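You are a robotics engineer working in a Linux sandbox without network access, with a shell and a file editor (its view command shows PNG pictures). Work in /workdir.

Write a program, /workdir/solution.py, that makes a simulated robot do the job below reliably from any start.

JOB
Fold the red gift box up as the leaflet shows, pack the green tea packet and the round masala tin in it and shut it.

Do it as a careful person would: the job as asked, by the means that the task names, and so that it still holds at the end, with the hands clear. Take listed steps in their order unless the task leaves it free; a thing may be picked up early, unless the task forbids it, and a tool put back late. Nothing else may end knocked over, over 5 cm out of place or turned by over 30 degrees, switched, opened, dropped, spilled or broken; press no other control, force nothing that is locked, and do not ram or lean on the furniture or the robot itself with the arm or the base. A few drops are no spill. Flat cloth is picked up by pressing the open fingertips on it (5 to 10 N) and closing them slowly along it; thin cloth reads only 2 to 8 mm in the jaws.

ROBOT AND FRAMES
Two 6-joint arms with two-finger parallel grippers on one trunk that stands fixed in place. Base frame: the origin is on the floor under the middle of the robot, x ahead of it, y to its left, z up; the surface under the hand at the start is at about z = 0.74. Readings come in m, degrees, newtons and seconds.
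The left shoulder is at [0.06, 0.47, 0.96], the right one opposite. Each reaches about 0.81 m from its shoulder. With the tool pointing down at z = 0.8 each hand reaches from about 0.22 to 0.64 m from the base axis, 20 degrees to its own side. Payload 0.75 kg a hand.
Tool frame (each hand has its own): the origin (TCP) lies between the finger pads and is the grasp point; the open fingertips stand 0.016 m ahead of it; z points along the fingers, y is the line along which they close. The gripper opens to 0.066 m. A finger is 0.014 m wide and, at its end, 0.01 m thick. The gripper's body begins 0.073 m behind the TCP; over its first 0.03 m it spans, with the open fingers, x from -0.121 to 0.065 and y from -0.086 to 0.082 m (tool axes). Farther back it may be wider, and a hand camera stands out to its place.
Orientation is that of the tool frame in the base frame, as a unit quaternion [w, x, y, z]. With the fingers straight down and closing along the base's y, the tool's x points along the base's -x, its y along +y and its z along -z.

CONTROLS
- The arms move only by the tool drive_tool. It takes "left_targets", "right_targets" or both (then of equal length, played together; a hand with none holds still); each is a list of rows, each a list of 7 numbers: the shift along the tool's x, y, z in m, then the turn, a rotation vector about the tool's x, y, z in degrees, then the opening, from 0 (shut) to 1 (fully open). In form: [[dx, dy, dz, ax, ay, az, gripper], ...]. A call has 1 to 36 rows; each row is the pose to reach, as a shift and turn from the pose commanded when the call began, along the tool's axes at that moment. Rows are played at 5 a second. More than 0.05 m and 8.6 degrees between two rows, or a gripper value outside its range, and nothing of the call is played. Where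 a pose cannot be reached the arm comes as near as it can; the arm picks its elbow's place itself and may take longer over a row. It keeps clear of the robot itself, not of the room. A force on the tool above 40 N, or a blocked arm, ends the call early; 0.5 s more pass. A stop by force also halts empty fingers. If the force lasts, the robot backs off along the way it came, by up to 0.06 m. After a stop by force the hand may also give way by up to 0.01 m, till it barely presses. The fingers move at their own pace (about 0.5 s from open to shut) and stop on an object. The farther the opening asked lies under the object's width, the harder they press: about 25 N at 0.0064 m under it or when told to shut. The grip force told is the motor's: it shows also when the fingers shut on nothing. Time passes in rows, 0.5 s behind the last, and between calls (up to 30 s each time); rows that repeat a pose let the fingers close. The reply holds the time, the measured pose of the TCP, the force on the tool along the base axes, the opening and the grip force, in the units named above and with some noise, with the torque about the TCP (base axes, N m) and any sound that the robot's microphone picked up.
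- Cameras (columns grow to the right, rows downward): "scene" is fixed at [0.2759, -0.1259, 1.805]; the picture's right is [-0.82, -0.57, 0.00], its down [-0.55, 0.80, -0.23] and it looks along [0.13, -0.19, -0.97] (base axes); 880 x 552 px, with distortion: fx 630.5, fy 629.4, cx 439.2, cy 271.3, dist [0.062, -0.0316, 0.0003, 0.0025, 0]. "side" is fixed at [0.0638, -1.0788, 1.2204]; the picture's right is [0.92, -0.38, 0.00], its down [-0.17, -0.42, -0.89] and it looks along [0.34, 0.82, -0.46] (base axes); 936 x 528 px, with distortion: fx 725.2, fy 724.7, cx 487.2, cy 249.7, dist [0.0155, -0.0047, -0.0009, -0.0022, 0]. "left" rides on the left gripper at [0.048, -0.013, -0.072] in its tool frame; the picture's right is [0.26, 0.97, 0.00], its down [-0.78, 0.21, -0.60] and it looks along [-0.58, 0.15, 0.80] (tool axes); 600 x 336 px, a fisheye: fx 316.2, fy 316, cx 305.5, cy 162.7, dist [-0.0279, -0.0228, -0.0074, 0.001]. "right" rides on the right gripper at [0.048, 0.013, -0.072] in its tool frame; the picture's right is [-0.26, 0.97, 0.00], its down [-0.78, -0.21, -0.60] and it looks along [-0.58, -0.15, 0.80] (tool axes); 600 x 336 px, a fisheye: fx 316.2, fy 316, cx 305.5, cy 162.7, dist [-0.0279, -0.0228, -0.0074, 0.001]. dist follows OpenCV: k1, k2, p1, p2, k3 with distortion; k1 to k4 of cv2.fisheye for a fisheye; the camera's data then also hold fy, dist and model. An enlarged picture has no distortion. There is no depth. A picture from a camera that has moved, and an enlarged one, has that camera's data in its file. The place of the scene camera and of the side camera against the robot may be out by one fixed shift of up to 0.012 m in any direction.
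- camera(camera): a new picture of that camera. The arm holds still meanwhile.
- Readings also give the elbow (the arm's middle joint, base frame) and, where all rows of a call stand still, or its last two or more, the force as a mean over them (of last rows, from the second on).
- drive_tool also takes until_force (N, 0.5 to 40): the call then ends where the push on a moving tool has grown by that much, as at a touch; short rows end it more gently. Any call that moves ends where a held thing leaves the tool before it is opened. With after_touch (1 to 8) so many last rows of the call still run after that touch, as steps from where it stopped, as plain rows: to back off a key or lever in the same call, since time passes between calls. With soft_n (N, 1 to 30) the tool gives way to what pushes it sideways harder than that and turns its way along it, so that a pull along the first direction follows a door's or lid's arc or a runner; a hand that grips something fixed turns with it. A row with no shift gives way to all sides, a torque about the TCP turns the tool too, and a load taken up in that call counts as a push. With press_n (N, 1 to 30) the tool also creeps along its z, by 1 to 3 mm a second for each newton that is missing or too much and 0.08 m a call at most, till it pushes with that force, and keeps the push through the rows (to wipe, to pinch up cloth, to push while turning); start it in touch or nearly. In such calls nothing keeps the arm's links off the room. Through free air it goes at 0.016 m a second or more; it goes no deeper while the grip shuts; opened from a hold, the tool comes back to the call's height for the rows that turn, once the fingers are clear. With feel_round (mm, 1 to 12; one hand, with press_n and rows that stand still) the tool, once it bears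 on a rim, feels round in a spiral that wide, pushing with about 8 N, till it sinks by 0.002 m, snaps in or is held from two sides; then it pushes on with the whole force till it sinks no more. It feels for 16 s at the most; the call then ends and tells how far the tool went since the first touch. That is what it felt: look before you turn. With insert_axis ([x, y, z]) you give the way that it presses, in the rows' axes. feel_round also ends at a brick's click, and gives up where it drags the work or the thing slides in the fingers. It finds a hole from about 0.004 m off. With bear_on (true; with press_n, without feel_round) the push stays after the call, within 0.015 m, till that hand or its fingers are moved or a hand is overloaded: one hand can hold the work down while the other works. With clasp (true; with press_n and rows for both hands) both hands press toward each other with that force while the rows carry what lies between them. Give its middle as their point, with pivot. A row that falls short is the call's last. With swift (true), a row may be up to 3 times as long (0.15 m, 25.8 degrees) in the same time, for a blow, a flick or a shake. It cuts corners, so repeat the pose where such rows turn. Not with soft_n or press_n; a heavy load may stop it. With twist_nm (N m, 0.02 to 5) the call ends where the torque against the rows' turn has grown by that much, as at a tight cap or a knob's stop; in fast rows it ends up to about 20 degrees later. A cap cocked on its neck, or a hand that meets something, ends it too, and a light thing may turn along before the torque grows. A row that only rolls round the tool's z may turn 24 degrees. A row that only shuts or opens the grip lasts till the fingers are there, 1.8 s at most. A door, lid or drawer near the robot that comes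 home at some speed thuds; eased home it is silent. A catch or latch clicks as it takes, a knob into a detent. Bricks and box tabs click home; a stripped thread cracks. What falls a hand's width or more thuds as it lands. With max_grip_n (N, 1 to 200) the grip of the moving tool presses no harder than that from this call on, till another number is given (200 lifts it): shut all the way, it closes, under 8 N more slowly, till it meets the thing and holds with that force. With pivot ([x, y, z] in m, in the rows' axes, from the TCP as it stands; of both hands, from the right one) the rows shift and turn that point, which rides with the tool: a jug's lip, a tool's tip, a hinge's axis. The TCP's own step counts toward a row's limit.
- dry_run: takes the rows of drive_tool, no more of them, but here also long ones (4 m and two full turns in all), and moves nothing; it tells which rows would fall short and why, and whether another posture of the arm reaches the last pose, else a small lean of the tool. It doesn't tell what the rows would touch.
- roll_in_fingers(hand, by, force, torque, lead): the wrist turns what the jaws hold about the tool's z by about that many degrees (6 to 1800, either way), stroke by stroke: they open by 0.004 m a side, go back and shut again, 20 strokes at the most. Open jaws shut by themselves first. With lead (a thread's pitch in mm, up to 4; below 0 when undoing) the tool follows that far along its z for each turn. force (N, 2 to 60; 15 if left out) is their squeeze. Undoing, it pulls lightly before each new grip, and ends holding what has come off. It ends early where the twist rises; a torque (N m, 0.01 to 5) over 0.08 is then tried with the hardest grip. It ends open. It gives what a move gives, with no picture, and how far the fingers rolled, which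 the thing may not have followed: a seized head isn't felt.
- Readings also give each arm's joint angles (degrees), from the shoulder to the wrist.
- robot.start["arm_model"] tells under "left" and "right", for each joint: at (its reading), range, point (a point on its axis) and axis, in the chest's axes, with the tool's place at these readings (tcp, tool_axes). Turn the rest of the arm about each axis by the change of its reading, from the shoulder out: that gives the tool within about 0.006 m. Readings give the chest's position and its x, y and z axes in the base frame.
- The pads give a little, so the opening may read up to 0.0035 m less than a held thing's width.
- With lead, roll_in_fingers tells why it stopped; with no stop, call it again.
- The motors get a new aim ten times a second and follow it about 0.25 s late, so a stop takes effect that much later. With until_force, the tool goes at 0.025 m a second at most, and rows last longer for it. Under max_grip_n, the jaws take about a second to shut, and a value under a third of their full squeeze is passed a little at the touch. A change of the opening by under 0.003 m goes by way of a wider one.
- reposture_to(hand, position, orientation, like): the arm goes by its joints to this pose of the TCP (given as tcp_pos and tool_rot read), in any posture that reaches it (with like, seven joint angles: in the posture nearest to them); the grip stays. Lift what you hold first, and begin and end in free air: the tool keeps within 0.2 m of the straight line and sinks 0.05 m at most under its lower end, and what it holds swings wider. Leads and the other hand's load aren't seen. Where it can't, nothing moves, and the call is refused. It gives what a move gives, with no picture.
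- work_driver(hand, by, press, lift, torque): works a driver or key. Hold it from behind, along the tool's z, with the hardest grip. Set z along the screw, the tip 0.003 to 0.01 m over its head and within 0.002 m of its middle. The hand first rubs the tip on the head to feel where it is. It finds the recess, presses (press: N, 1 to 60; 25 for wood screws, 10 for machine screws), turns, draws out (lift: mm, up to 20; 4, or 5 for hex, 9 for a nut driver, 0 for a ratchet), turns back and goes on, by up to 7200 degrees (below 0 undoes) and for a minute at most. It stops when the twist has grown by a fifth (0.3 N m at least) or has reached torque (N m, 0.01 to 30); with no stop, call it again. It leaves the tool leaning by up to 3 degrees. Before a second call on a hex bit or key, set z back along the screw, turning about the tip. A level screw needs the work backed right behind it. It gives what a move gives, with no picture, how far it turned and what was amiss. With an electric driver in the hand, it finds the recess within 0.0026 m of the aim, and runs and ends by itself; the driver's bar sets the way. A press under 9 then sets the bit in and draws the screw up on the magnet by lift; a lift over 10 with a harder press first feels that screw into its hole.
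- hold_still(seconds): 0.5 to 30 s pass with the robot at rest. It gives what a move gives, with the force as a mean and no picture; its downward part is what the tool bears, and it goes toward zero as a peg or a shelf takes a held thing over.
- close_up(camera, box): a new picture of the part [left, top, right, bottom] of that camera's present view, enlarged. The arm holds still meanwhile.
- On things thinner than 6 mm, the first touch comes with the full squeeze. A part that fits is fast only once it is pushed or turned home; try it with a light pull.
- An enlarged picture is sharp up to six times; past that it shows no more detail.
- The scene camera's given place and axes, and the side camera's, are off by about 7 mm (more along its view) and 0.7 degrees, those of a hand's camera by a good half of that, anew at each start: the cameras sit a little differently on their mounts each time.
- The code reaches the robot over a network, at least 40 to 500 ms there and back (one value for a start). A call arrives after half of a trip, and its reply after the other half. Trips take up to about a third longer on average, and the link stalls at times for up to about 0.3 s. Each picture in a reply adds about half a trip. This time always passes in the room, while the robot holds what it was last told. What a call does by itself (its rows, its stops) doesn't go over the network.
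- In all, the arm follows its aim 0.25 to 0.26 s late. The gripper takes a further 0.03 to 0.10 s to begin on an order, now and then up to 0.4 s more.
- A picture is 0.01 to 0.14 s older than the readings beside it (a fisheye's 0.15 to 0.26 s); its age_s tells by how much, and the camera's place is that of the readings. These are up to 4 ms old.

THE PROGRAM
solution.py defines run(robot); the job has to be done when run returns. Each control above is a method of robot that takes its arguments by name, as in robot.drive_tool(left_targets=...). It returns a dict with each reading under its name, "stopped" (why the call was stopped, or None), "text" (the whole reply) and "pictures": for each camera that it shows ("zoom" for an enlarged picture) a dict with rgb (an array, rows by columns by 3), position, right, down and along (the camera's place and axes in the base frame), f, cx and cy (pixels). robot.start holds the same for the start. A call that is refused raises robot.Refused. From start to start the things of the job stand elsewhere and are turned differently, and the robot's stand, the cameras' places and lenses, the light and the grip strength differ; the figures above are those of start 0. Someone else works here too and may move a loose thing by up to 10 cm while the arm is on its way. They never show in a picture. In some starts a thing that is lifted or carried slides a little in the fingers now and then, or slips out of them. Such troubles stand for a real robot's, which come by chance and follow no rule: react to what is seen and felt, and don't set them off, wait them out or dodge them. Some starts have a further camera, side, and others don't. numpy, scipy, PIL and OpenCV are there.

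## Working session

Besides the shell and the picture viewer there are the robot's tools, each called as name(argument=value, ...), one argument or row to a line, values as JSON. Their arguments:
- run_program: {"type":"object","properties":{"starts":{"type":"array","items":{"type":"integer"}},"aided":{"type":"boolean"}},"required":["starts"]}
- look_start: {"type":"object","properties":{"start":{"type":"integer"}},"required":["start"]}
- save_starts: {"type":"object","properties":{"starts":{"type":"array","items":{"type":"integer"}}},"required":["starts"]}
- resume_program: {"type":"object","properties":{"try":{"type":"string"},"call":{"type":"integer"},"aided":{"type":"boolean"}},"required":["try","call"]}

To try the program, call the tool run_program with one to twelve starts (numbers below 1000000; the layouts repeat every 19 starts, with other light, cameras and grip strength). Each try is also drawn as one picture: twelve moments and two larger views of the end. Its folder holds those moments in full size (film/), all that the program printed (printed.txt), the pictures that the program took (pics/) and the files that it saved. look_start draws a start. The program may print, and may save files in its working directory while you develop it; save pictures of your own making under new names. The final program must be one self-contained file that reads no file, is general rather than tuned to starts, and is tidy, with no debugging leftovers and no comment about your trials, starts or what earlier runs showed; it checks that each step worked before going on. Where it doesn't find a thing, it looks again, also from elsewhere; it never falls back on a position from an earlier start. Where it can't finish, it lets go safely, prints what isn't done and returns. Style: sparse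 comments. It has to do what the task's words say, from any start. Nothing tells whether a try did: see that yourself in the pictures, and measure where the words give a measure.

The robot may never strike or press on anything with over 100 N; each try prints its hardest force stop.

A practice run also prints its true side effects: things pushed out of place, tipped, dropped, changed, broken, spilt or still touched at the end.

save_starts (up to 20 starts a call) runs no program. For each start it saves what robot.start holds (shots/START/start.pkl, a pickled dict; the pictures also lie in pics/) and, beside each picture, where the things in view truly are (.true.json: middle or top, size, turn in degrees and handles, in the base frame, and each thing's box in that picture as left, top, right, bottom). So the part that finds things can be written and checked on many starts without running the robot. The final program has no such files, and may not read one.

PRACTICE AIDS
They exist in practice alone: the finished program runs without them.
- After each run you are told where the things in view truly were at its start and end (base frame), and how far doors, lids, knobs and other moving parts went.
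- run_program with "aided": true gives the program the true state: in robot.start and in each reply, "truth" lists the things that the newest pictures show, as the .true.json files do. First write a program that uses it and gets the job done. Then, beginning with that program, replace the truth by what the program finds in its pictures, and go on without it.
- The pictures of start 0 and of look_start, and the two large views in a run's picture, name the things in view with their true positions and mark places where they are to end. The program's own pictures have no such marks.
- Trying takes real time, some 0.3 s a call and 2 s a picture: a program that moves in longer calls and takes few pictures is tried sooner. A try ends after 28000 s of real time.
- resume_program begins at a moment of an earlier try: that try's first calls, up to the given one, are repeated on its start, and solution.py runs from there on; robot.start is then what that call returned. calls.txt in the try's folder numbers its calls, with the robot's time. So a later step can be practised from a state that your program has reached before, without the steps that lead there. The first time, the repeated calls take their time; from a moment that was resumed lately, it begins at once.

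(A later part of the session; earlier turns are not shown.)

```bash
cd /workdir; cat src/h_job.py
```

```text
WORK = V(0.39, -0.14)
WALL_PLACES = {"front": (0.38, -0.14, -60), "back": (0.35, -0.15, -104)}


def side_options(s, outers, bends, share):
    return [{("outer", s): outer, ("rim", s): share * bend, ("inner", s): (1 - share) * bend} for outer in outers for bend in bends]


def side_paths(s, stage, shape):
    """The path for this stage of a side that has this shape, and those for the stages that can follow at the same place."""
    def shaped(make, name, usual):
        return make(s, *(shape if name == stage else usual))

    ears = {"crease": inner_flap(s).path(), "back": back_ear_path(s), "front": front_ear_path(s)}
    wall = {"raise": shaped(raise_side_path, "raise", (0, 22)), "break": shaped(break_rim_path, "break", (30, 22)),
            **({"prop": prop_path(s)} if s < 0 else {}), "roll": shaped(roll_side_path, "roll", (39, 56))}
    paths = {**ears, **wall} if s < 0 else ears if stage in ears else wall
    return list(paths.values())[list(paths).index(stage):]


class Job(Worker):
    """Each step tells True if its work is done; else it makes one move toward that and looks at the outcome."""

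    def __init__(self, robot):
        super().__init__(robot)
        self.tries = Counter()

    def get_ready(self, hand):
        if hand in self.calibrated:
            return True
        if self.room.board is None:
            view = self.eyes.view("scene", self.eyes.scene)
            self.room.board = find_board(view, red_middle(view))
            for name, arm in self.arm.items():
                self.body.repose(name, arm.aim)
        self.calibrate(hand)

    def clear_place(self):
        for name in THINGS:
            if name not in self.room.things and not self.carrying:
                self.find_thing(name)
        near = [name for name, at in self.room.things.items() if np.linalg.norm(at[:2] - WORK) < 0.225]
        if not near and not self.carrying:
            return True
        self.set_aside(near[0] if near else None)

    def lift_flap(self, hand, flaps, angle, *outcome):
        flap, = self.reach(hand, Flap.path, [(flap,) for flap in flaps])
        self.expect(*outcome)
        arm, length = self.arm[hand], flap.length
        inset, lean, push = min(9, (66 - length * cosd(angle)) / 2 + 1.5), -2.2 if angle < 7 else -0.6, 19
        self.go(hand, [flap.pose(inset, lean, 66, up=9)], 0.02)
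        self.body.settle(hand)
        self.go(hand, [flap.pose(inset, lean, 66, n, up) for n, up in ((0, 2), (push / 3, 0.5), (push, 0), (push, 0))], 0.004)
        # The tool rocks till the pinning finger bears enough of a load that the squeeze can't make slip.
        for k in range(8):
            pinned = k > 0 and (lean > -1 or arm.torque @ place(self.at)[1] @ flap.axis < 0.15)
            if pinned and (arm.force[2] > 18.5 or push >= 30):
                break
            lean, push = lean + 0.25 * (not pinned), min(push + 0.7 * (21.5 - arm.force[2]) * (k > 0), 30)
            self.go(hand, [flap.pose(inset, lean, 66, push)])
        self.go(hand, [flap.pose(inset, lean, 66, push, 0, length * cosd(angle) + inset - 10)] * 4, limit=flap.squeeze)
        inset = np.clip(1000 * arm.width + 1 - length * cosd(angle), 0, 14)

        a = np.arange(angle, 90)
        x, z = inset + 10 + length * cosd(a), length * sind(a) - 1
        up = z[0] * cosd(lean) - x[0] * sind(lean)
        leans, widths, rows = np.degrees(np.arctan2(z, x) - np.arcsin(up / np.hypot(x, z))), np.sqrt(x * x + z * z - up * up) - 10, []
        # The edge creeps off the fingertip, so the lift is brisk.
        for lean in np.linspace(lean, flap.lean, 8)[1:]:
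            width = np.interp(lean, leans, widths)
            rows.append(flap.pose(inset, lean, width, np.interp(lean, (8, 40), (0.9 * push, 14.5)), 0, max(width - 11, 0)))
        self.body.move(turn=8, **{hand: self.world(rows)})
        self.wait(1.5)
        free = [flap.pose(inset, lean, *w) for w in ((width, 5), (width / 2 + 33, 5), (66, 5), (66, 0, 5), (66, 0, 10))]
        self.go(hand, free + [backed(free[-1], 20), backed(free[-1], 40)], limit=200)

    def lift_ear(self, hand, wall, s):
        ear, along = (wall + " ear", s), (85, 82, 79)[self.tries[hand, wall, s] % 3]
        self.tries[hand, wall, s] += 1
        self.park(partner(hand))
        self.lift_flap(hand, ear_flaps(wall, s, along), self.angle(ear), {ear: 30}, between(ear, 0, 60))
        self.look(hand, (90 * s, 70 * END[wall], 15))
        self.park("left")

    def wall_teams(self, wall, angles):
        """The sides from which the wall can be raised, whether their ears are lifted yet, and the paths that each takes."""
        angle, ears = angles.get(wall, 0), {s: angles.get((wall + " ear", s), 0) for s in ((1, -1) if wall == "front" else (1,))}
        sides = [s for s in ears if ears[s] > max(6, ears.get(-s, 0)) and angle < 20] or list(ears)
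        lifted = [angle >= 20 or ears[s] > LIFTED for s in sides]
        return sides, lifted, [[("right", [end_wall_path(wall, s, angle, ears[s] if up else 32)])]
                               + [("right", [flap.path() for flap in ear_flaps(wall, s)])] * (not up) for s, up in zip(sides, lifted)]

    def make_handle(self):
        """Pressing on the flat blank doesn't turn it, so an ear is lifted by which it can be taken to the next work."""
        if has_handle(self.angles):
            return True
        ears, choices = [("front", 1), ("back", 1), ("front", -1)], []
        for hand, (wall, s) in product(HANDS, [(wall, s) for wall, s in ears if self.angle((wall + " ear", s)) > 6] or ears):
            team = [(hand, [flap.path() for flap in ear_flaps(wall, s)]), (hand, ear_grips(wall, s, 30))]
            for cost, station, _ in good_stations(self.room, self.at, self.angles, [team], None)[:1]:
                cramped = team_margin(self.room, team, station[None], self.angles)[0] < 4
                choices.append((cost + 100 * ((hand == "left") + cramped + self.tries[hand, wall, s] // 3), hand, wall, s, station, team))
        for _, hand, wall, s, station, team in sorted(choices, key=lambda choice: choice[0]):
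            lifted = {(wall + " ear", s): 30}
            try:
                plan_station(self.room, station, lifted, self.wall_teams("front", lifted)[2], WALL_PLACES["front"])
            except NoRoom:
                continue
            self.bring([team])
            return self.lift_ear(hand, wall, s)
        raise NoRoom("no ear is in reach")

    def raise_wall(self, wall):
        """A lifted ear serves as the handle."""
        angle = self.angle(wall)
        if angle > 80:
            return True
        sides, lifted, teams = self.wall_teams(wall, self.angles)
        k = self.bring(teams, WALL_PLACES[wall])
        s = sides[k]
        if not lifted[k]:
            return self.lift_ear("right", wall, s)
        ear = wall + " ear", s
        path = self.enter("right", end_wall_path, (wall, s, angle, self.angle(ear)))
        self.expect({wall: 85, ear: 0}, between(wall, 0, 100, 2), between(ear, -24, 60, 4))
        self.go("right", path["shut"], 0.004)
        self.body.move(turn=5, right=self.world(path["bend"]))
        self.wait(6)
        self.go("right", path["ease"] + path["leave"])
        self.look(focus=(60 * s, 50 * END[wall], 30))

    def bend(self, s):
        return self.angle(("rim", s)) + self.angle(("inner", s))

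    def shape(self, s):
        return self.angle(("outer", s)), self.bend(s)

    def to_side(self, s, stage):
        """A place for this stage of a side, and if there is one for the stages that follow it. The left hand holds the box."""
        paths = side_paths(s, stage, self.shape(s))
        near = (0.39, -0.14, 85) if s < 0 else (0.37, -0.14, -98) if stage in ("crease", *END) else (0.42, -0.16, -48)
        team = [("right", [paths[0]]), ("left", holds(-s, self.angles))]
        if self.holding and (self.held_from == s or team_margin(self.room, team[:1], self.at[None], self.angles)[0] < 0.5):
            self.let_go()
            self.look()
        if not self.holding:
            try:
                self.bring([team + [("right", [path]) for path in paths[1:]]], near)
            except NoRoom:
                self.bring([team], near)
        if stage != "crease":
            self.hold("left", -s)

    def crease_side(self, s):
        bend = self.bend(s)
        if bend > 17:
            return True
        self.let_go()
        self.to_side(s, "crease")
        self.lift_flap("right", [inner_flap(s)], bend, {("rim", s): 2, ("inner", s): 17}, side_options(s, [0], range(0, 49, 3), 0.1))
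        self.look(focus=(150 * s, 0, 10))

    def fold_ear(self, wall, s):
        ear = wall + " ear", s
        if self.angle(ear) > 79:
            return True
        self.to_side(s, wall)
        path = self.enter("right", back_ear_path if wall == "back" else front_ear_path, (s, self.angle(ear) - 4), step=0.015)
        self.expect({ear: 87}, between(wall, 68, 100, 2), between(ear, -9, 111))
        self.go("right", path.get("shut", []) + path["bend"], 0.008)
        self.wait(5)
        self.go("right", path["ease"] + path["leave"], 0.015)
        self.look(focus=(70 * s, 0, 30))

    def raise_side(self, s):
        self.to_side(s, "raise")
        bend = self.bend(s)
        path = self.enter("right", raise_side_path, (s, *self.shape(s)))
        self.body.settle("right")
        self.expect({("outer", s): 42}, side_options(s, range(0, 71, 6), bend + V(-6, 0, 6, 12, 20, 30), 0.1))
        self.go("right", path["raise"], 0.008)
        self.wait(2)
        self.go("right", path["leave"], 0.015)

    def break_rim(self, s):
        self.to_side(s, "break")
        path = self.enter("right", break_rim_path, (s, *self.shape(s)))
        self.body.settle("right")
        self.expect({("outer", s): 47, ("rim", s): 45, ("inner", s): 22}, side_options(s, range(20, 71, 5), range(20, 110, 8), 0.65))
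        for leg in ("bend", "raise"):
            self.go("right", path[leg], 0.008)
            self.wait(3)
        self.go("right", path["leave"], 0.012)

    def prop_back(self, s):
        self.to_side(s, "prop")
        path = self.enter("right", prop_path, (s, lid_offset(self.angles, 126)))
        self.expect({"back": 85}, between("back", 70, 96, 2))
        self.go("right", path["push"], 0.003)
        self.go("right", path["leave"])

    def roll_over(self, s):
        self.to_side(s, "roll")
        arm, clicks = self.arm["right"], self.body.clicks
        path, top = self.enter("right", roll_side_path, (s, *self.shape(s))), press_side_path(s)
        self.expect(rolled_side(s), side_options(s, range(36, 77, 8), range(40, 150, 12), 0.42) + side_options(s, [90], [180], 0.5))
        self.go("right", path["roll"], 0.006)
        self.go("right", path["squeeze"], limit=22)
        # The gripping pads slide down, which drags the inner wall's tabs into their slots.
        height = arm.pose()[0][2]
        for push in range(10, 56, 9):
            self.go("right", pushed(path["squeeze"][-1], push, push), limit=15)
            if arm.force[2] > 27 or arm.pose()[0][2] < height - 0.005:
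                break
        self.go("right", pushed(path["squeeze"][-1], push / 2, 0))
        self.go("right", path["leave"], 0.02, 200)
        if self.body.clicks >= clicks + 2:
            self.unsure.clear()
            return
        self.go("right", top["enter"][:1] * 3 + top["enter"][1:], 0.02)
        self.body.settle("right", tol=0.001)
        self.go("right", top["press"], 0.003)
        self.go("right", top["leave"], 0.012)

    def roll_side(self, s):
        outer, bend = self.shape(s)
        if is_rolled(self.angles, s):
            return True
        if outer < 22:
            self.raise_side(s)
        elif self.tries["rim", s] < (bend < 55) + (bend < 75):
            self.break_rim(s)
            self.tries["rim", s] += 1
        else:
            if s < 0 and self.angle("back") < 83:
                self.prop_back(s)
            self.roll_over(s)
        self.look(focus=(85 * s, 0, 40))

    def grasps(self, name, leans):
        """Per hand that reaches the thing, its best way to pick it up: (hand, turn, lean, flip), the best first."""
        found, points = [], np.vstack([self.box_points()[::2], self.room.thing_points(name)])
        for hand in HANDS:
            ways = [(min(margin, 14) - 0.2 * abs(lean - leans[0]) - 4 * flip + 9 * (hand in self.calibrated), hand, turn, lean, flip)
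                    for lean in leans for turn in range(0, 360, 30 if name == TIN else 180)
                    for flip, margin in enumerate(self.room.margin(hand, pick_path(name, turn, lean), self.room.things[name][None], points=points)[0]) if margin > 1]
            found += [max(ways)] if ways else []
        return [way[1:] for way in sorted(found, reverse=True)]

    def has(self, hand, name):
        return abs(1000 * self.arm[hand].width - (54.5 if name == TIN else 50.5)) < 5

    def pick(self, name, hand, turn, lean, flip):
        path, near = pick_path(name, turn, lean), self.room.things[name]
        self.travel_to(hand, path["enter"][0], flip, near)
        self.wait()
        at, score = find_thing(self.eyes.view(hand), name, near, 42)
        at[2] = near[2] + (at[2] - near[2] + 90) % 180 - 90 if name == TEA else near[2]
        if score < 0.4:
            return self.find_thing(name)
        self.room.things[name] = at
        if distance(at, near) > 20:
            return
        self.go(hand, path["enter"][:2], 0.02, at=at)
        self.body.settle(hand, tol=0.001)
        self.go(hand, path["enter"][2:] * 2, 0.008, at=at)
        self.go(hand, opened(path["enter"][-1], 30, *[0] * 6), limit=16, at=at)
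        del self.room.things[name]
        self.carrying[hand] = name, turn, lean
        self.go(hand, path["leave"], 0.015, at=at)
        self.check_load()

    def check_load(self):
        for hand, (name, _, _) in list(self.carrying.items()):
            if not self.has(hand, name):
                del self.carrying[hand]
                raise Trouble("the %s is not in the hand" % name)

    def set_down(self, hand, path, at=None):
        above, near, end = path["enter"]
        self.go(hand, [above, near], 0.012, at=at)
        self.body.settle(hand, tol=0.001)
        self.go(hand, [end, end], 0.005, at=at)
        del self.carrying[hand]
        self.go(hand, [end] * 4 + path["leave"], 0.012, 200, at)

    def get_at(self, name):
        """Rakes a thing in that lies too far out, or else slides the box away from it."""
        at, points = self.room.things[name], np.vstack([self.box_points()[::2], self.room.thing_points(name)])
        hand = min(HANDS, key=lambda hand: np.linalg.norm((at - self.arm[hand].shoulder)[:2]))
        out = (at - self.arm[hand].shoulder)[:2]
        for aside in (0, 20, -20, 40, -40) if np.linalg.norm(out) > 0.57 else ():
            ground = V(*at[:2], np.degrees(np.arctan2(out[1], out[0])) + aside)
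            length = np.clip(1000 * (np.linalg.norm(out) - 0.55) / cosd(aside), 35, 110)
            extent, end = to_local(ground, thing_corners(name, at))[:, 0].max(), to_world(ground, -length * X)
            for path in (rake_path(extent, length, lean) for lean in (30, 40, 50)):
                if self.room.off_board(end) < -28 and self.room.margin(hand, path, ground[None], points=points)[0, 0] > 1:
                    self.travel_to(hand, path["enter"][0], False, ground)
                    self.body.settle(hand, tol=0.0015)
                    self.go(hand, path["enter"] + path["pull"] + path["leave"], 0.008, at=ground)
                    return self.find_thing(name)
        slide = self.plan([[]], self.at + 0.15 * unit((self.at - at) * (1, 1, 0)))[1]
        if slide is None:
            raise Trouble("no hand reaches the %s" % name)
        self.slide(*slide)

    def free_spot(self, name, hand, turn, lean, flip):
        """The best place on the board for a thing held so, away from the work but in reach for packing, and its merit."""
        grid = np.stack(np.meshgrid(np.arange(-375, 376, 30), np.arange(-165, 166, 33), 0), -1).reshape(-1, 3)
        spots, others = to_world(self.room.board, grid)[:, :2], self.room.thing_points(name)
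        points = np.vstack([self.box_points()[::3], others])
        free = np.minimum(cdist(spots, points[:-len(others), :2]).min(1), cdist(spots, others[:, :2]).min(1) + 0.022 * (name == TIN))
        sight = np.linspace(np.insert(spots, 2, BOARD_Z, 1), self.eyes.pose("scene")[0], 40, axis=1)[:, 1:]
        airy = self.room.open_air(sight)
        good = (free > 0.072) & (airy > 20)
        spots, airy = np.array([(*spot, yaw) for spot in spots[good] for yaw in range(0, 360, 30)]), np.repeat(airy[good], 12)
        margin = self.room.margin(hand, pick_path(name, turn, lean), spots, points=points)[:, flip]
        points = np.vstack([others, [(*(WORK + 0.13 * V(cosd(a), sind(a))), z) for a in range(0, 360, 30) for z in (0.8, 0.89, 0.97)]])
        later = np.max([self.room.margin(hand, pick_path(name, t, LEAN[name]), spots, points=points).max(-1) for t in (0, 180)], 0)
        margin = np.minimum(margin, later)
        merit = np.minimum(margin, 10) + 120 * np.minimum(np.linalg.norm(spots[:, :2] - WORK, axis=1), 0.42) + 0.15 * np.minimum(airy, 125) - 99 * (margin < 2)
        return spots[merit.argmax()], merit.max()

    def set_aside(self, name):
        """Lays the thing, or the one in a hand, on a free part of the board."""
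        if not self.carrying:
            grasps = self.grasps(name, (15, 0, 30, 40))
            if not grasps:
                return self.get_at(name)
            self.pick(name, *max(grasps, key=lambda grasp: self.free_spot(name, *grasp)[1] + 8 * (grasp is grasps[0])))
        for hand, (name, turn, lean) in list(self.carrying.items()):
            path, flip = pick_path(name, turn, lean), int(self.arm[hand].aim[4] < 0)
            spot, merit = self.free_spot(name, hand, turn, lean, flip)
            if merit < 0:
                raise Trouble("there is no free place for the %s" % name)
            self.travel_to(hand, path["enter"][0], flip, spot)
            self.check_load()
            self.set_down(hand, path, spot)
            self.room.things[name] = spot
            self.park(hand)
            self.check_things()

    def find_packed(self, name, views, near):
        for view in views:
            view.free[:] = 1
        at, score = max((find_thing(view, name, self.in_world(near), 54, 2) for view in views), key=lambda found: found[1])
        if score > 0.35 and (np.abs(self.in_box(at)[:2]) < (62, 36)).all():
            self.packed[name] = self.in_box(at)
        else:
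            self.packed.pop(name, None)

    def pack(self, name):
        if name in self.packed:
            return True
        self.let_go()
        s = -1 if TIN in self.packed and self.packed[TIN][0] < 0 else 1
        middle = berth(name, s)

        def team(hand):
            return [(hand, [path]) for path in [pack_path(name, middle)] + [nudge_path(s, *middle[:2])] * (name == TIN)]

        if self.carrying and team_margin(self.room, team(*self.carrying), self.at[None], self.angles)[0] < 0:
            return self.set_aside(name)
        if not self.carrying:
            if name not in self.room.things:
                self.find_thing(name)
                if (np.abs(self.in_box(self.room.things[name])[:2]) < (62, 36)).all():
                    self.packed[name] = self.in_box(self.room.things.pop(name))
                    return None
            hands = [grasp[0] for grasp in self.grasps(name, [LEAN[name]])]
            if not hands:
                return self.set_aside(name)
            hand = hands[self.bring([team(hand) for hand in hands])]
            self.park(partner(hand))
            for grasp in self.grasps(name, [LEAN[name]]):
                if grasp[0] == hand:
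                    self.pick(name, *grasp)
        for hand in list(self.carrying):
            self.reach(hand, pack_path, [(name, middle)])
            self.check_load()
            at, score = find_thing(self.eyes.view(hand), name, self.in_world(middle), 18, 88)
            slip = (self.in_box(at) - middle)[:2] * (score > 0.4)
            self.set_down(hand, pack_path(name, middle[:2] - slip * (0, 1)))
            self.find_packed(name, self.look(hand, (0, 0, 0)), middle)

    def make_room(self):
        """Pushes the tin to one side of the box, so that the packet can lie beside it."""
        if TEA in self.packed or TIN not in self.packed or abs(self.packed[TIN][0]) > 35:
            return True
        x, y, _ = self.packed[TIN]
        variant = -1 if x < 0 else 1, x, np.clip(y, -10, 18)
        hand = HANDS[self.bring([[(hand, [nudge_path(*variant)])] for hand in HANDS])]
        self.park(partner(hand))
        path = self.enter(hand, nudge_path, variant)
        self.go(hand, path["push"], 0.004)
        self.go(hand, path["leave"], 0.012)
        self.find_packed(TIN, self.look(hand, (0, 0, 0)), V(40 * variant[0], y, 0))

    def fold_wing(self, s):
        wing = "wing", s
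        if self.angle(wing) > 85:
            return True

        def sweep():
            return wing_path(s, lid_offset(self.angles, 112))

        self.let_go()
        hand = HANDS[self.bring([[(hand, [sweep()]), (partner(hand), holds(-s, self.angles))] for hand in HANDS])]
        self.hold(partner(hand), -s)
        path = self.enter(hand, sweep, step=0.015)
        self.expect({wing: 91}, between(wing, -9, 120))
        self.go(hand, path["bend"], 0.008)
        self.wait(5)
        self.go(hand, path["ease"] + path["leave"], 0.012)
        self.let_go()
        self.look(hand, (40 * s, 40, 100))

    def wings_in(self):
        return all(self.fold_wing(s) for s in (-1, 1))

    def lid_paths(self, *makes):
        return [[("right", [make(sign, self.angle("back"), self.angle("lid")) for sign in (1, -1)]) for make in makes]]

    def on_lid(self, make):
        return self.enter("right", lambda sign: make(sign, self.angle("back"), self.angle("lid"), self.angle("tuck")), (1,), (-1,))

    def fold_tuck(self):
        if self.angle("tuck") > 38:
            return True
        self.park("left")
        self.bring(self.lid_paths(tuck_path, shut_path), (0.41, -0.14, -88))
        if not self.wings_in():
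            return None
        path = self.on_lid(tuck_path)
        self.expect({"tuck": 47}, between("tuck", -6, 90))
        self.go("right", path["shut"] + path["bend"])
        self.wait(4)
        self.go("right", path["ease"] + path["leave"])
        self.look(focus=(0, 30, 110))

    def press_lid(self):
        path = self.enter("right", press_lid_path, *product((self.angle("back") + self.angle("lid"),), range(0, 360, 90)))
        self.expect({"lid": 97}, between("lid", 40, 103))
        self.go("right", path["press"], 0.005)
        self.go("right", path["leave"], 0.01)
        self.look(focus=(0, 0, 50))

    def shut_lid(self):
        slope = self.angle("back") + self.angle("lid")
        if slope > 174:
            return True
        if slope > 150:
            return self.press_lid()
        if self.angle("lid") < 20:
            if not (self.wings_in() and self.fold_tuck()):
                return None
            self.bring(self.lid_paths(shut_path), (0.41, -0.14, -88), 0.5)
        path = self.on_lid(shut_path)
        self.expect({"lid": 97, "tuck": 82}, between("lid", -8, 103), between("tuck", 32, 130, 5))
        self.go("right", path["fold"], 0.005)
        self.body.settle("right", tol=0.0015)
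        self.go("right", path["carry"], 0.012)
        self.go("right", path["press"], 0.012)
        self.wait(4)
        self.go("right", path["leave"], 0.01)
        self.look(focus=(0, 0, 50))

    def hands_off(self):
        for hand in sorted(set(HANDS) - set(self.carrying), key=lambda hand: hand in self.holding):
            try:
                self.let_go() if hand in self.holding else self.withdraw(hand)
            except (Trouble, self.robot.Refused):
                self.holding.pop(hand, None)

    def achieve(self, step, *args, moves=14):
        """Repeats a step till its work is done. After trouble the hands let go and the box is looked at anew."""
        lost, reason = False, "it didn't come out right"
        for _ in range(moves):
            try:
                if lost and self.calibrated:
                    self.look("left" if "right" in self.carrying else "right")
                    self.check_load()
                lost = False
                if step(*args):
                    return
            except (Trouble, self.robot.Refused) as trouble:
                lost, reason = True, str(trouble)
                self.hands_off()
        raise Trouble(reason)

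    def steps(self):
        return [
            ("finding the box and the things", self.get_ready, "right"),
            ("clearing a place", self.clear_place),
            ("laying the blank in reach", self.get_ready, "left"),
            ("lifting an ear", self.make_handle),
            ("the front wall", self.raise_wall, "front"),
            ("the back wall", self.raise_wall, "back"),
            *[step for s in (1, -1) for step in (("creasing a side", self.crease_side, s), ("a back ear", self.fold_ear, "back", s), ("a front ear", self.fold_ear, "front", s))],
            ("the left side wall", self.roll_side, -1),
            ("the right side wall", self.roll_side, 1),
            ("packing the tin", self.pack, TIN),
            ("making room for the tea", self.make_room),
            ("packing the tea", self.pack, TEA),
            ("the left wing", self.fold_wing, -1),
            ("the right wing", self.fold_wing, 1),
            ("the tuck flap", self.fold_tuck),
            ("shutting the lid", self.shut_lid),
        ]

    def finish(self):
        self.hands_off()
        for move in [lambda: self.set_aside(None)] * bool(self.carrying) + [lambda: self.park("left"), lambda: self.park("right")]:
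            try:
                move()
            except (Trouble, self.robot.Refused) as trouble:
                print("While clearing away:", trouble)

    def work(self, first=0):
        steps = self.steps()
        for k, (_, step, *args) in list(enumerate(steps))[first:]:
            try:
                self.achieve(step, *args)
            except Trouble as trouble:
                print("Stopped: %s. Not done: %s." % (trouble, ", ".join(dict.fromkeys(step[0] for step in steps[k:]))))
                break
        self.finish()
```

```bash
cd /workdir; head -40 runs/099_start76/log.txt; grep -n "thing\|STEP 1 " runs/099_start76/log.txt | sed -n 1,50p | cut -c1-140 | tail -20; cat src/g_worker.py
```

```text
STEP 0 get_ready right call 0 t0
 calib right 16 {'right'} [ 0.6  0.1 -0.2 -1.3 -0.9  1.5] [ 0.5  7.9 -2.7]
STEP 0 get_ready right call 66 t114
STEP 1 clear_place call 66 t114
   thing 68 mas 480 0 score 0.83 err [-0.9 -2.2  0. ]
   thing 69 mas 24 0 score 0.95 err [-1.1 -0.3  0. ]
   thing 71 tea 480 0 score 0.99 err [ 0.3 -2.4 -0.2]
   thing 72 tea 24 0 score 1.00 err [-0.9 -1.6 -0.2]
   thing 76 mas 42 0 score 0.72 err [-0.6 -1.8  0. ]
   thing 93 tea 120 0 score 0.98 err [-0.1 -2.1  0.8]
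   thing 93 mas 120 0 score 0.08 err [22.8 64.4  0. ]
STEP 1 clear_place call 93 t175
   thing 96 tea 42 0 score 0.74 err [ 0.1 -2.   0.8]
   thing 112 mas 120 0 score 0.08 err [ 8.8 39.1  0. ]
   thing 112 tea 120 0 score 0.40 err [0.7 0.6 0.8]
   thing 114 tea 480 0 score 0.40 err [0.6 0.4 0.8]
   thing 115 tea 24 0 score 0.44 err [-1.3  1.9 -0.1]
STEP 1 clear_place call 115 t219
STEP 2 get_ready left call 115 t219
 calib left 28 {'right', 'left'} [-0.   0.3  0.3  2.   0.8 -2.1] [ 2.7 -1.2 -4.1]
STEP 2 get_ready left call 157 t301
STEP 3 make_handle call 157 t301
   glance 161 t313 279/285 e -0.1 -0.2 0.2  
   look 180 t342 374/394 e 0.2 0.5 0.1  | fe+10
STEP 3 make_handle call 180 t342
   glance 185 t354 282/291 e 0.6 0.1 0.1  
   look 205 t384 376/405 e 0.6 0.8 -0.3  | fe+38
STEP 3 make_handle call 205 t384
STEP 4 raise_wall front call 205 t384
   thing 206 mas 120 0 score 0.68 err [-0.6  0.6  0. ]
   thing 206 tea 120 0 score 0.89 err [ 1.   0.1 -0.2]
  slide 206 right [100. -89.  25.] 0 [  0.379  -0.361 130.981] [  0.405  -0.16  -60.   ]
   glance 211 t396 296/299 e 0.4 0.6 -0.2  
   look 221 t419 475/484 e 0.5 -1.1 0.4  | fe+38
  slid off by [-1.1  4.  -1.4]
   glance 226 t429 416/434 e 0.8 -1.3 0.3  
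   look 237 t460 484/517 e 0.4 -1.2 -0.4  | f85
STEP 4 raise_wall front call 237 t460
STEP 5 raise_wall back call 237 t460
   thing 238 mas 120 0 score 0.70 err [-0.1  1.1  0. ]
84:   thing 416 tea 120 0 score 0.90 err [ 1.2 -0.1 -0.2]
85:   thing 416 mas 120 0 score 0.68 err [0.3 1.3 0. ]
116:   thing 576 tea 120 0 score 0.00 err [52.6 88.1 82.8]
117:   thing 579 tea 480 0 score 0.42 err [ 1.  -0.5  0.9]
118:   thing 580 tea 24 0 score 0.45 err [-0.2  0.3 -0.2]
119:   thing 580 mas 120 0 score 0.05 err [75.5 17.8  0. ]
120:   thing 582 mas 480 0 score 0.14 err [420.4  56.8   0. ]
121:   thing 583 mas 24 0 score 0.13 err [420.9  59.4   0. ]
122:   thing 583 mas 480 0 score 0.15 err [367.1 168.1   0. ]
123:   thing 584 mas 24 0 score 0.14 err [364.9 165.9   0. ]
124:   thing 584 mas 480 0 score 0.13 err [295.6 180.7   0. ]
125:   thing 585 mas 24 0 score 0.18 err [298.  179.8   0. ]
126:   thing 588 mas 240 0 score 0.14 err [283.5  79.9   0. ]
127:   thing 593 mas 240 0 score 0.05 err [246.4 601.9   0. ]
128:   thing 598 mas 240 0 score 0.11 err [-16.8 -26.4   0. ]
129:   thing 602 mas 240 0 score 0.03 err [-76.3  89.4   0. ]
133:   thing 609 tea 120 0 score 0.00 err [-31.4 -89.6 -65.1]
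150:   thing 699 mas 480 0 score 0.15 err [367.1 168.1   0. ]
151:   thing 700 mas 24 0 score 0.15 err [364.9 165.9   0. ]
152:   thing 700 mas 480 0 score 0.13 err [420.4  56.8   0. ]


def partner(hand):
    return HANDS[hand == "left"]


def thing_corners(name, at, height=0):
    outline = np.array(THINGS[name]) * 1.1
    return to_world(at, np.vstack([np.insert(outline, 2, height + z, 1) for z in (0, 17)]))


class Worker:
    """Moves the hands about the box and keeps track of it."""

    def __init__(self, robot):
        self.robot, self.body = robot, Body(robot)
        self.arm, self.eyes = self.body.arm, Eyes(robot, self.body)
        self.room = Room(self.arm)
        self.at, self.angles, self.unsure, self.held_from = None, {}, [], 0
        self.holding, self.carrying, self.packed, self.calibrated = {}, {}, {}, set()

    def angle(self, name):
        return self.angles.get(name, 0)

    def expect(self, angles, *unsure):
        """The angles that the next move should leave, and the options among which the next look is to choose."""
        self.angles.update(angles)
        self.unsure += unsure

    def wait(self, seconds=0.5):
        self.body.take(self.robot.hold_still(seconds=seconds))

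    def world(self, points, at=None):
        origin, B = place(self.at if at is None else at)
        return [(origin + B @ p / 1000, B @ R, None if g is None else g / 1000, -n * Z if np.isscalar(n) else B @ n) for p, R, g, n in points]

    def go(self, hand, points, step=0.035, limit=None, at=None):
        points = [opened(point, 0)[0] for point in points] if hand in self.carrying else points
        self.body.move(step=step, limit=limit, **{hand: self.world(points, at)})

    def box_points(self):
        return to_world(self.at, dots(self.angles))

    def obstacles(self, hand):
        other = self.arm[partner(hand)]
        p, R, joints, _ = other.links(other.aim)
        blocks = gripper(other.width * 1000)
        points = [p + np.r_[corners(blocks), blocks.mean(1)] @ R.T / 1000, np.linspace(joints[2], joints[4], 8) - 0.03 * Z, self.room.thing_points()]
        return np.vstack(points + ([] if self.at is None else [self.box_points()]))

    def travel(self, hand, goal, opening=None):
        arm, load = self.arm[hand], self.carrying.get(hand, [None])[0]
        blocks = gripper(1000 * max(opening or 0, arm.width), load)
        nodes, rows = self.room.route(hand, goal, blocks, self.obstacles(hand)), []
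        arm.bias = 0.3 * arm.bias
        for a, b in zip(nodes, nodes[1:]):
            if a[4] * b[4] < 0:
                if rows:
                    self.body.play({hand: rows})
                self.body.repose(hand, b)
                rows = []
                continue
            p, R = arm.fk(np.linspace(a, b, 21))
            turn = np.degrees(np.arccos(np.clip(((R[1:] * R[:-1]).sum((1, 2)) - 1) / 2, -1, 1)))
            n = int(20 * max(np.linalg.norm(np.diff(p, axis=0), axis=1).max() / 0.04, turn.max() / 7.5) * (1.3 if load else 1)) + 1
            rows += [(q, arm.grip, 0 * Z) for q in np.linspace(a, b, n + 1)[1:]]
        rows.append((goal, arm.grip, 0 * Z))
        if opening is not None and not load:
            rows[len(rows) // 2:] = [(q, opening, push) for q, _, push in rows[len(rows) // 2:]]
        self.body.play({hand: rows}, None if load else 200)

    def travel_to(self, hand, point, flip, at=None):
        p, R, opening, _ = self.world([point], at)[0]
        self.travel(hand, self.arm[hand].ik(p, R, flip)[0], opening)

    def park(self, hand):
        arm = self.arm[hand]
        p = V(0.3, 0.42 if hand == "left" else -0.47, 1.0)
        q = arm.ik(p, rot(Z, 40 if hand == "left" else -40) @ DOWN, False)[0]
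        if np.abs(q - arm.aim).max() > 0.1:
            self.travel(hand, q)

    def withdraw(self, hand):
        """Opens the hand where it is and draws it back."""
        arm = self.arm[hand]
        p, R = arm.pose()
        if self.room.clearance(arm, arm.aim, gripper(1000 * arm.width), self.obstacles(hand))[0] > 25 and p[2] > BOARD_Z + 0.04:
            return
        opening = min(max(arm.width + 0.008, 0.024), OPEN)
        self.body.play({hand: [(arm.q + arm.offset, arm.grip, 0 * Z)] * 2})
        self.body.move(step=0.012, limit=200, **{hand: [(p + 0.002 * Z, R, g) for g in (opening / 2 + arm.width / 2, opening, opening)]})
        for away in (Z - R[:, 2], -R[:, 2], Z):
            try:
                return self.body.move(step=0.015, **{hand: [(p + 0.07 * unit(away), R)]})
            except Trouble:
                continue

    def postures(self, hand, targets, far):
        """Of random postures that aim the hand's camera at the targets from these distances, the clear ones."""
        arm, rng = self.arm[hand], np.random.default_rng(len(far))
        roll, bearing, tilt, flip = rng.random((4, len(far)))
        R = about(2, 2 * np.pi * bearing) @ about(1, np.radians(58) * tilt) @ about(2, 2 * np.pi * roll) @ DOWN
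        eye = self.eyes.mount[hand][0]
        ray = R @ unit(-eye * (0.8, 1, 1))
        p = targets - ray * far[:, None] - R @ eye
        q, room = arm.ik(p, R, flip < 0.25)
        ok = np.flatnonzero((room > 0.1) & (np.abs(q[:, 4]) > 0.35) & (p[:, 2] > 0.82) & (ray[:, 2] < -0.5))[:350]
        gap, outline = self.room.clearance(arm, q[ok], gripper(66), self.obstacles(hand)[::3])
        ok = ok[(gap > 38) & (outline[..., 2].min(-1) > 0.8)]
        return q[ok], far[ok]

    def viewpoints(self, hand, count):
        """A tour of postures, as unlike as can be, from which the hand's camera sees the blank."""
        arm, (far, aside) = self.arm[hand], np.random.default_rng(0).random((2, 3000))
        targets = to_world(self.at, V(0, 60, 0)) + aside[:, None] * 0.1 * unit((arm.shoulder - place(self.at)[0]) * (1, 1, 0))
        q, far = self.postures(hand, targets, 0.2 + 0.25 * far ** 2)
        q, chosen = q[far <= np.percentile(far, 55)] if len(q) > 40 else q, [arm.aim]
        for k in range(min(count, len(q))):
            unlike = np.linalg.norm((q[:, None] - chosen) * (3, 3, 3, 1, 1.5, 0.7), axis=-1).min(1)
            chosen.append(q[(unlike * ((q[:, 4] < 0) == (hand == "right" and k >= count - 2))).argmax()])
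        tour = [chosen.pop(0)]
        while chosen:
            tour.append(chosen.pop(np.argmin([np.abs(c - tour[-1]).max() + 9 * (c[4] * tour[-1][4] < 0) for c in chosen])))
        return tour[1:]

    def lookout(self, hand, focus, elsewhere):
        """A posture from which the hand's camera sees this point of the box and that leaves the scene camera its view."""
        arm, target = self.arm[hand], to_world(self.at, V(*focus))
        q, far = self.postures(hand, target, np.linspace(0.21, 0.42, 2500 + elsewhere)[np.random.default_rng(0).permutation(2500)])
        if not len(q):
            return arm.aim
        p, R, joints, _ = arm.links(q)
        eye, scene = to_local(self.at, p + R @ self.eyes.mount[hand][0]) - focus, self.eyes.pose("scene")[0]
        blocks = gripper(66)
        body = np.concatenate([p[:, None] + np.r_[corners(blocks), blocks.mean(1)] @ np.swapaxes(R, 1, 2) / 1000,
                               np.linspace(joints[:, 2], joints[:, 4], 12, axis=1)], 1)

        def shadow(points):
            return ((points - scene) / (points - scene)[..., 2:])[..., :2]

        hidden = (cKDTree(shadow(self.box_points())).query(shadow(body), distance_upper_bound=0.02)[0] < 1).mean(1)
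        way = np.abs((q - arm.aim) * (2, 2, 2, 1, 1, 1)).max(1) + 2 * (q[:, 4] * arm.aim[4] < 0)
        bearing = eye / np.linalg.norm(eye, axis=1)[:, None]
        behind = np.maximum(bearing[:, 1] + 0.25, 0) * (self.angle("back") > 45)
        cost = 2.5 * hidden + 6 * far + 3 * behind + 3 * np.abs(bearing[:, 2] - 0.78) + (-0.3 if elsewhere else 0.35) * way
        return q[cost.argmin()]

    def views(self, *hands, whole=False):
        self.wait()
        things = [thing_corners(name, at) for name, at in self.room.things.items()]
        things += [thing_corners(name, self.in_world(at), 2) for name, at in self.packed.items()]
        for hand, (name, _, _) in self.carrying.items():
            p, R = self.arm[hand].pose()
            things.append(p + corners(gripper(64, name)[-1:]) @ R.T / 1000)
        scene = self.eyes.view("scene", things=things) if whole else self.eyes.zoom(self.box_points(), things)
        return [scene] + [self.eyes.view(hand, things=things) for hand in hands]

    def in_world(self, local):
        return V(*to_world(self.at, V(*local[:2], 0))[0, :2], self.at[2] + local[2])

    def in_box(self, at):
        return V(*to_local(self.at, place(at)[0])[0, :2], at[2] - self.at[2])

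    def believe(self, fit):
        self.at, self.angles, self.unsure = fit.at, {**fit.angles, **dict.fromkeys(fit.locked(), 90)}, []

    def look(self, hand="right", focus=(0, 0, 30)):
        """Finds the box's place and angles anew: near where it was, else all round, else from elsewhere."""
        unsure = self.unsure + [between("lid", self.angle("lid") - 10, self.angle("lid") + 10, 2)] * bool(self.angle("back") > 20)
        for tries in range(4):
            if tries == 2 and partner(hand) not in self.holding:
                self.park(partner(hand))
            self.travel(hand, self.lookout(hand, focus, tries // 2), OPEN)
            views = self.views(hand)
            fit = track(views, self.at, self.angles, unsure, 35)
            if fit.holds() and any(fit.leads[next(iter(options[0]))] < 6 for options in self.unsure):
                self.travel(hand, self.lookout(hand, focus, 1), OPEN)
                views += self.views(hand)
                fit = track(views, fit.at, self.angles, unsure, 10)
            if fit.holds():
                self.believe(fit)
                return views
            views = self.views(whole=True) + views[1:2]
            fit = track(views, self.at, self.angles, unsure, 130)
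            if not fit.holds():
                fit = Fit(views[:1], red_middle(views[0]) * (1, 1, 0), self.angles)
                fit.search(130, 180, 13)
                fit = track(views, fit.at, self.angles, unsure, 35)
            if fit.holds():
                self.at = fit.at
        raise Trouble("the box doesn't look as it should")

    def glance(self, hand):
        """A last look from where the hand stands, before it touches the box."""
        views = self.views(hand)
        fit = Fit(views, self.at, self.angles)
        fit.refine({name: 1.5 for name in self.angles}, (10, 7, 5, 3.5, 2.5, 2), slack=3)
        if not fit.holds(25):
            raise Trouble("the box has moved")
        self.believe(fit)
        return views

    def reach(self, hand, make, variants=((),)):
        """Takes the hand to the start of the best of the paths make(*variant), and gives that variant."""
        margins = np.array([self.room.margin(hand, make(*variant), self.at[None], tall_points(self.angles))[0] for variant in variants])
        merit = np.minimum(margins, 12) - 0.2 * np.arange(len(variants))[:, None] - 2.0 * ((self.arm[hand].aim[4] < 0) != V(0, 1))
        k, flip = np.unravel_index((merit - 99 * (margins < 0)).argmax(), merit.shape)
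        if margins[k, flip] < -1:
            raise Trouble("the %s hand doesn't reach the box" % hand)
        self.travel_to(hand, key_poses(make(*variants[k]))[0], flip)
        self.glance(hand)
        self.go(hand, key_poses(make(*variants[k]))[:1])
        self.body.settle(hand, tol=0.0012)
        return variants[k]

    def enter(self, hand, make, *variants, step=0.012):
        """Reaches the best path, follows it to the box, and gives the path."""
        path = make(*self.reach(hand, make, variants or ((),)))
        self.go(hand, path["enter"][1:], step)
        return path

    def hold(self, hand, s):
        if hand not in self.holding:
            self.park(partner(hand))
            paths = holds(s, self.angles)
            path = self.enter(hand, lambda path: path, *[(path,) for path in paths])
            self.body.settle(hand, tol=0.0015, tries=1 + (self.angle(("outer", s)) < 10))
            self.holding[hand], self.held_from = self.world(path["leave"]), s
            self.go(hand, path["hold"], 0.004)

    def let_go(self):
        for hand in list(self.holding):
            self.body.move(step=0.015, **{hand: self.holding.pop(hand)})
            self.park(hand)

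    def slide(self, hand, path, flip, way):
        self.park(partner(hand))
        self.travel_to(hand, path["enter"][0], flip)
        self.glance(hand)
        way = way + (self.at - way[0]) * np.linspace(1, 0, len(way))[:, None]
        self.go(hand, path["enter"][:1])
        self.body.settle(hand, tol=0.0015, tries=2)
        self.go(hand, path["enter"][1:], 0.012)
        self.go(hand, path["hold"], 0.004, 15)
        held, flat = path["hold"][-1], not has_handle(self.angles)
        if not flat and not 0.00045 < self.arm[hand].width < 0.006:
            raise Trouble("the fingers have missed the card")
        count = int(distance(way[1:], way[:-1]).sum() / (7 if flat else 13)) + 2
        rows = np.array([np.interp(np.linspace(0, 1, count), np.linspace(0, 1, len(way)), column) for column in way.T]).T
        points = [self.world([held if flat else raised(held, 2)], at)[0] for at in rows]
        # A pressed blank drags on the board, and the arm must lead by that force.
        points = [(*b[:3], b[3] - 0.3 * b[3][2] * (b[0] - a[0]) / (np.linalg.norm(b[0] - a[0]) + 1e-4)) for a, b in zip(points, points[1:])]
        try:
            self.body.move(**{hand: points + points[-1:]})
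        finally:
            p, R = self.arm[hand].pose()
            self.at = rows[1 + np.argmin([np.linalg.norm(point[0] - p) + 0.1 * np.linalg.norm(point[1] - R) for point in points])]
        self.go(hand, path["leave"], 0.015, 200)
        if hand == "left":
            self.park(hand)
        self.look()

    def plan(self, teams, near):
        self.check_things()
        return plan_station(self.room, self.at, self.angles, teams, near)

    def bring(self, teams, near=None, spare=3):
        """Slides the box to where one of the teams of hands can do its work, and tells which."""
        for slides in range(5):
            margins = [team_margin(self.room, team, self.at[None], self.angles)[0] for team in teams]
            if max(margins) > (0.5 if slides else spare) and self.room.standing(self.at[None], self.angles, 12)[0] > -15:
                return int(np.argmax(np.minimum(margins, 6)))
            team, slide = self.plan(teams, near)
            if slide is None:
                return team
            self.slide(*slide)
        raise Trouble("the box doesn't stay where it is slid")

    def find_blank(self):
        self.wait()
        view = self.eyes.view("scene")
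        fit = Fit([view], red_middle(view) * (1, 1, 0), {})
        fit.search(130, 180, 13)
        fit.search(15, 6, 5)
        fit.refine({})
        if not fit.holds(100):
            raise Trouble("the flat box is not in sight")
        self.believe(fit)
        return view

    def sightings(self, name):
        """Likely places of a thing all over the board and round it, by the scene camera and then by the hands' cameras."""
        hands, spots = set(HANDS) - set(self.holding), []
        for hand in hands:
            self.park(hand)
        self.wait()
        view = self.eyes.view("scene")
        for _ in range(3):
            spots.append(find_thing(view, name, self.room.board, 480)[0])
            view.hide(thing_corners(name, spots[-1]))
            yield find_thing(self.eyes.zoom(to_world(spots[-1], V((-60, -60, 17), (60, 60, 17)))), name, spots[-1], 24)
        for spot in spots[:1] + list(to_world(self.room.board, V((-270, 0, 0), (270, 0, 0), (0, 0, 0)))):
            hand = min(hands, key=lambda hand: np.linalg.norm((spot - self.arm[hand].shoulder)[:2]))
            self.travel(hand, self.lookout(hand, to_local(self.at, V(*spot[:2], BOARD_Z))[0], 0), OPEN)
            self.wait()
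            found = find_thing(self.eyes.view(hand), name, spot, 240)
            self.park(hand)
            yield found

    def find_thing(self, name):
        self.room.things.pop(name, None)
        for at, score in self.sightings(name):
            if score > 0.4:
                self.room.things[name] = at
                return
        raise Trouble("the %s is not in sight" % name)

    def check_things(self):
        """Sees whether the loose things still lie where they did."""
        view = self.eyes.view("scene") if self.room.things else None
        for name, near in list(self.room.things.items()):
            at, score = find_thing(view, name, near, 120)
            if score > 0.4:
                self.room.things[name] = at
            elif view.sample(view.free, to_world(near, V(0, 0, 17)))[0] > 0.5:
                self.find_thing(name)

    def calibrate(self, hand):
        """Learns the hand's joint offsets and its camera's place from views of the flat blank."""
        eyes = self.eyes
        self.park(partner(hand))
        self.park(hand)
        self.find_blank()
        first, good = len(eyes.sightings), 0
        eyes.places.append(self.at)
        eyes.sight("scene", eyes.zoom(self.box_points()))
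        for q in self.viewpoints(hand, 15 if hand == "right" else 11):
            self.travel(hand, q, OPEN)
            self.wait()
            if eyes.sight(hand, eyes.view(hand)):
                good += 1
                if good in (1, 3):
                    eyes.adjust()
        eyes.adjust()
        self.park(hand)
        view = self.find_blank()
        if good < 5 or distance(self.at, eyes.places[-1]) > 5:
            del eyes.sightings[first:]
            eyes.adjust()
        else:
            self.calibrated.add(hand)
        self.room.board = find_board(view, self.room.board)
```

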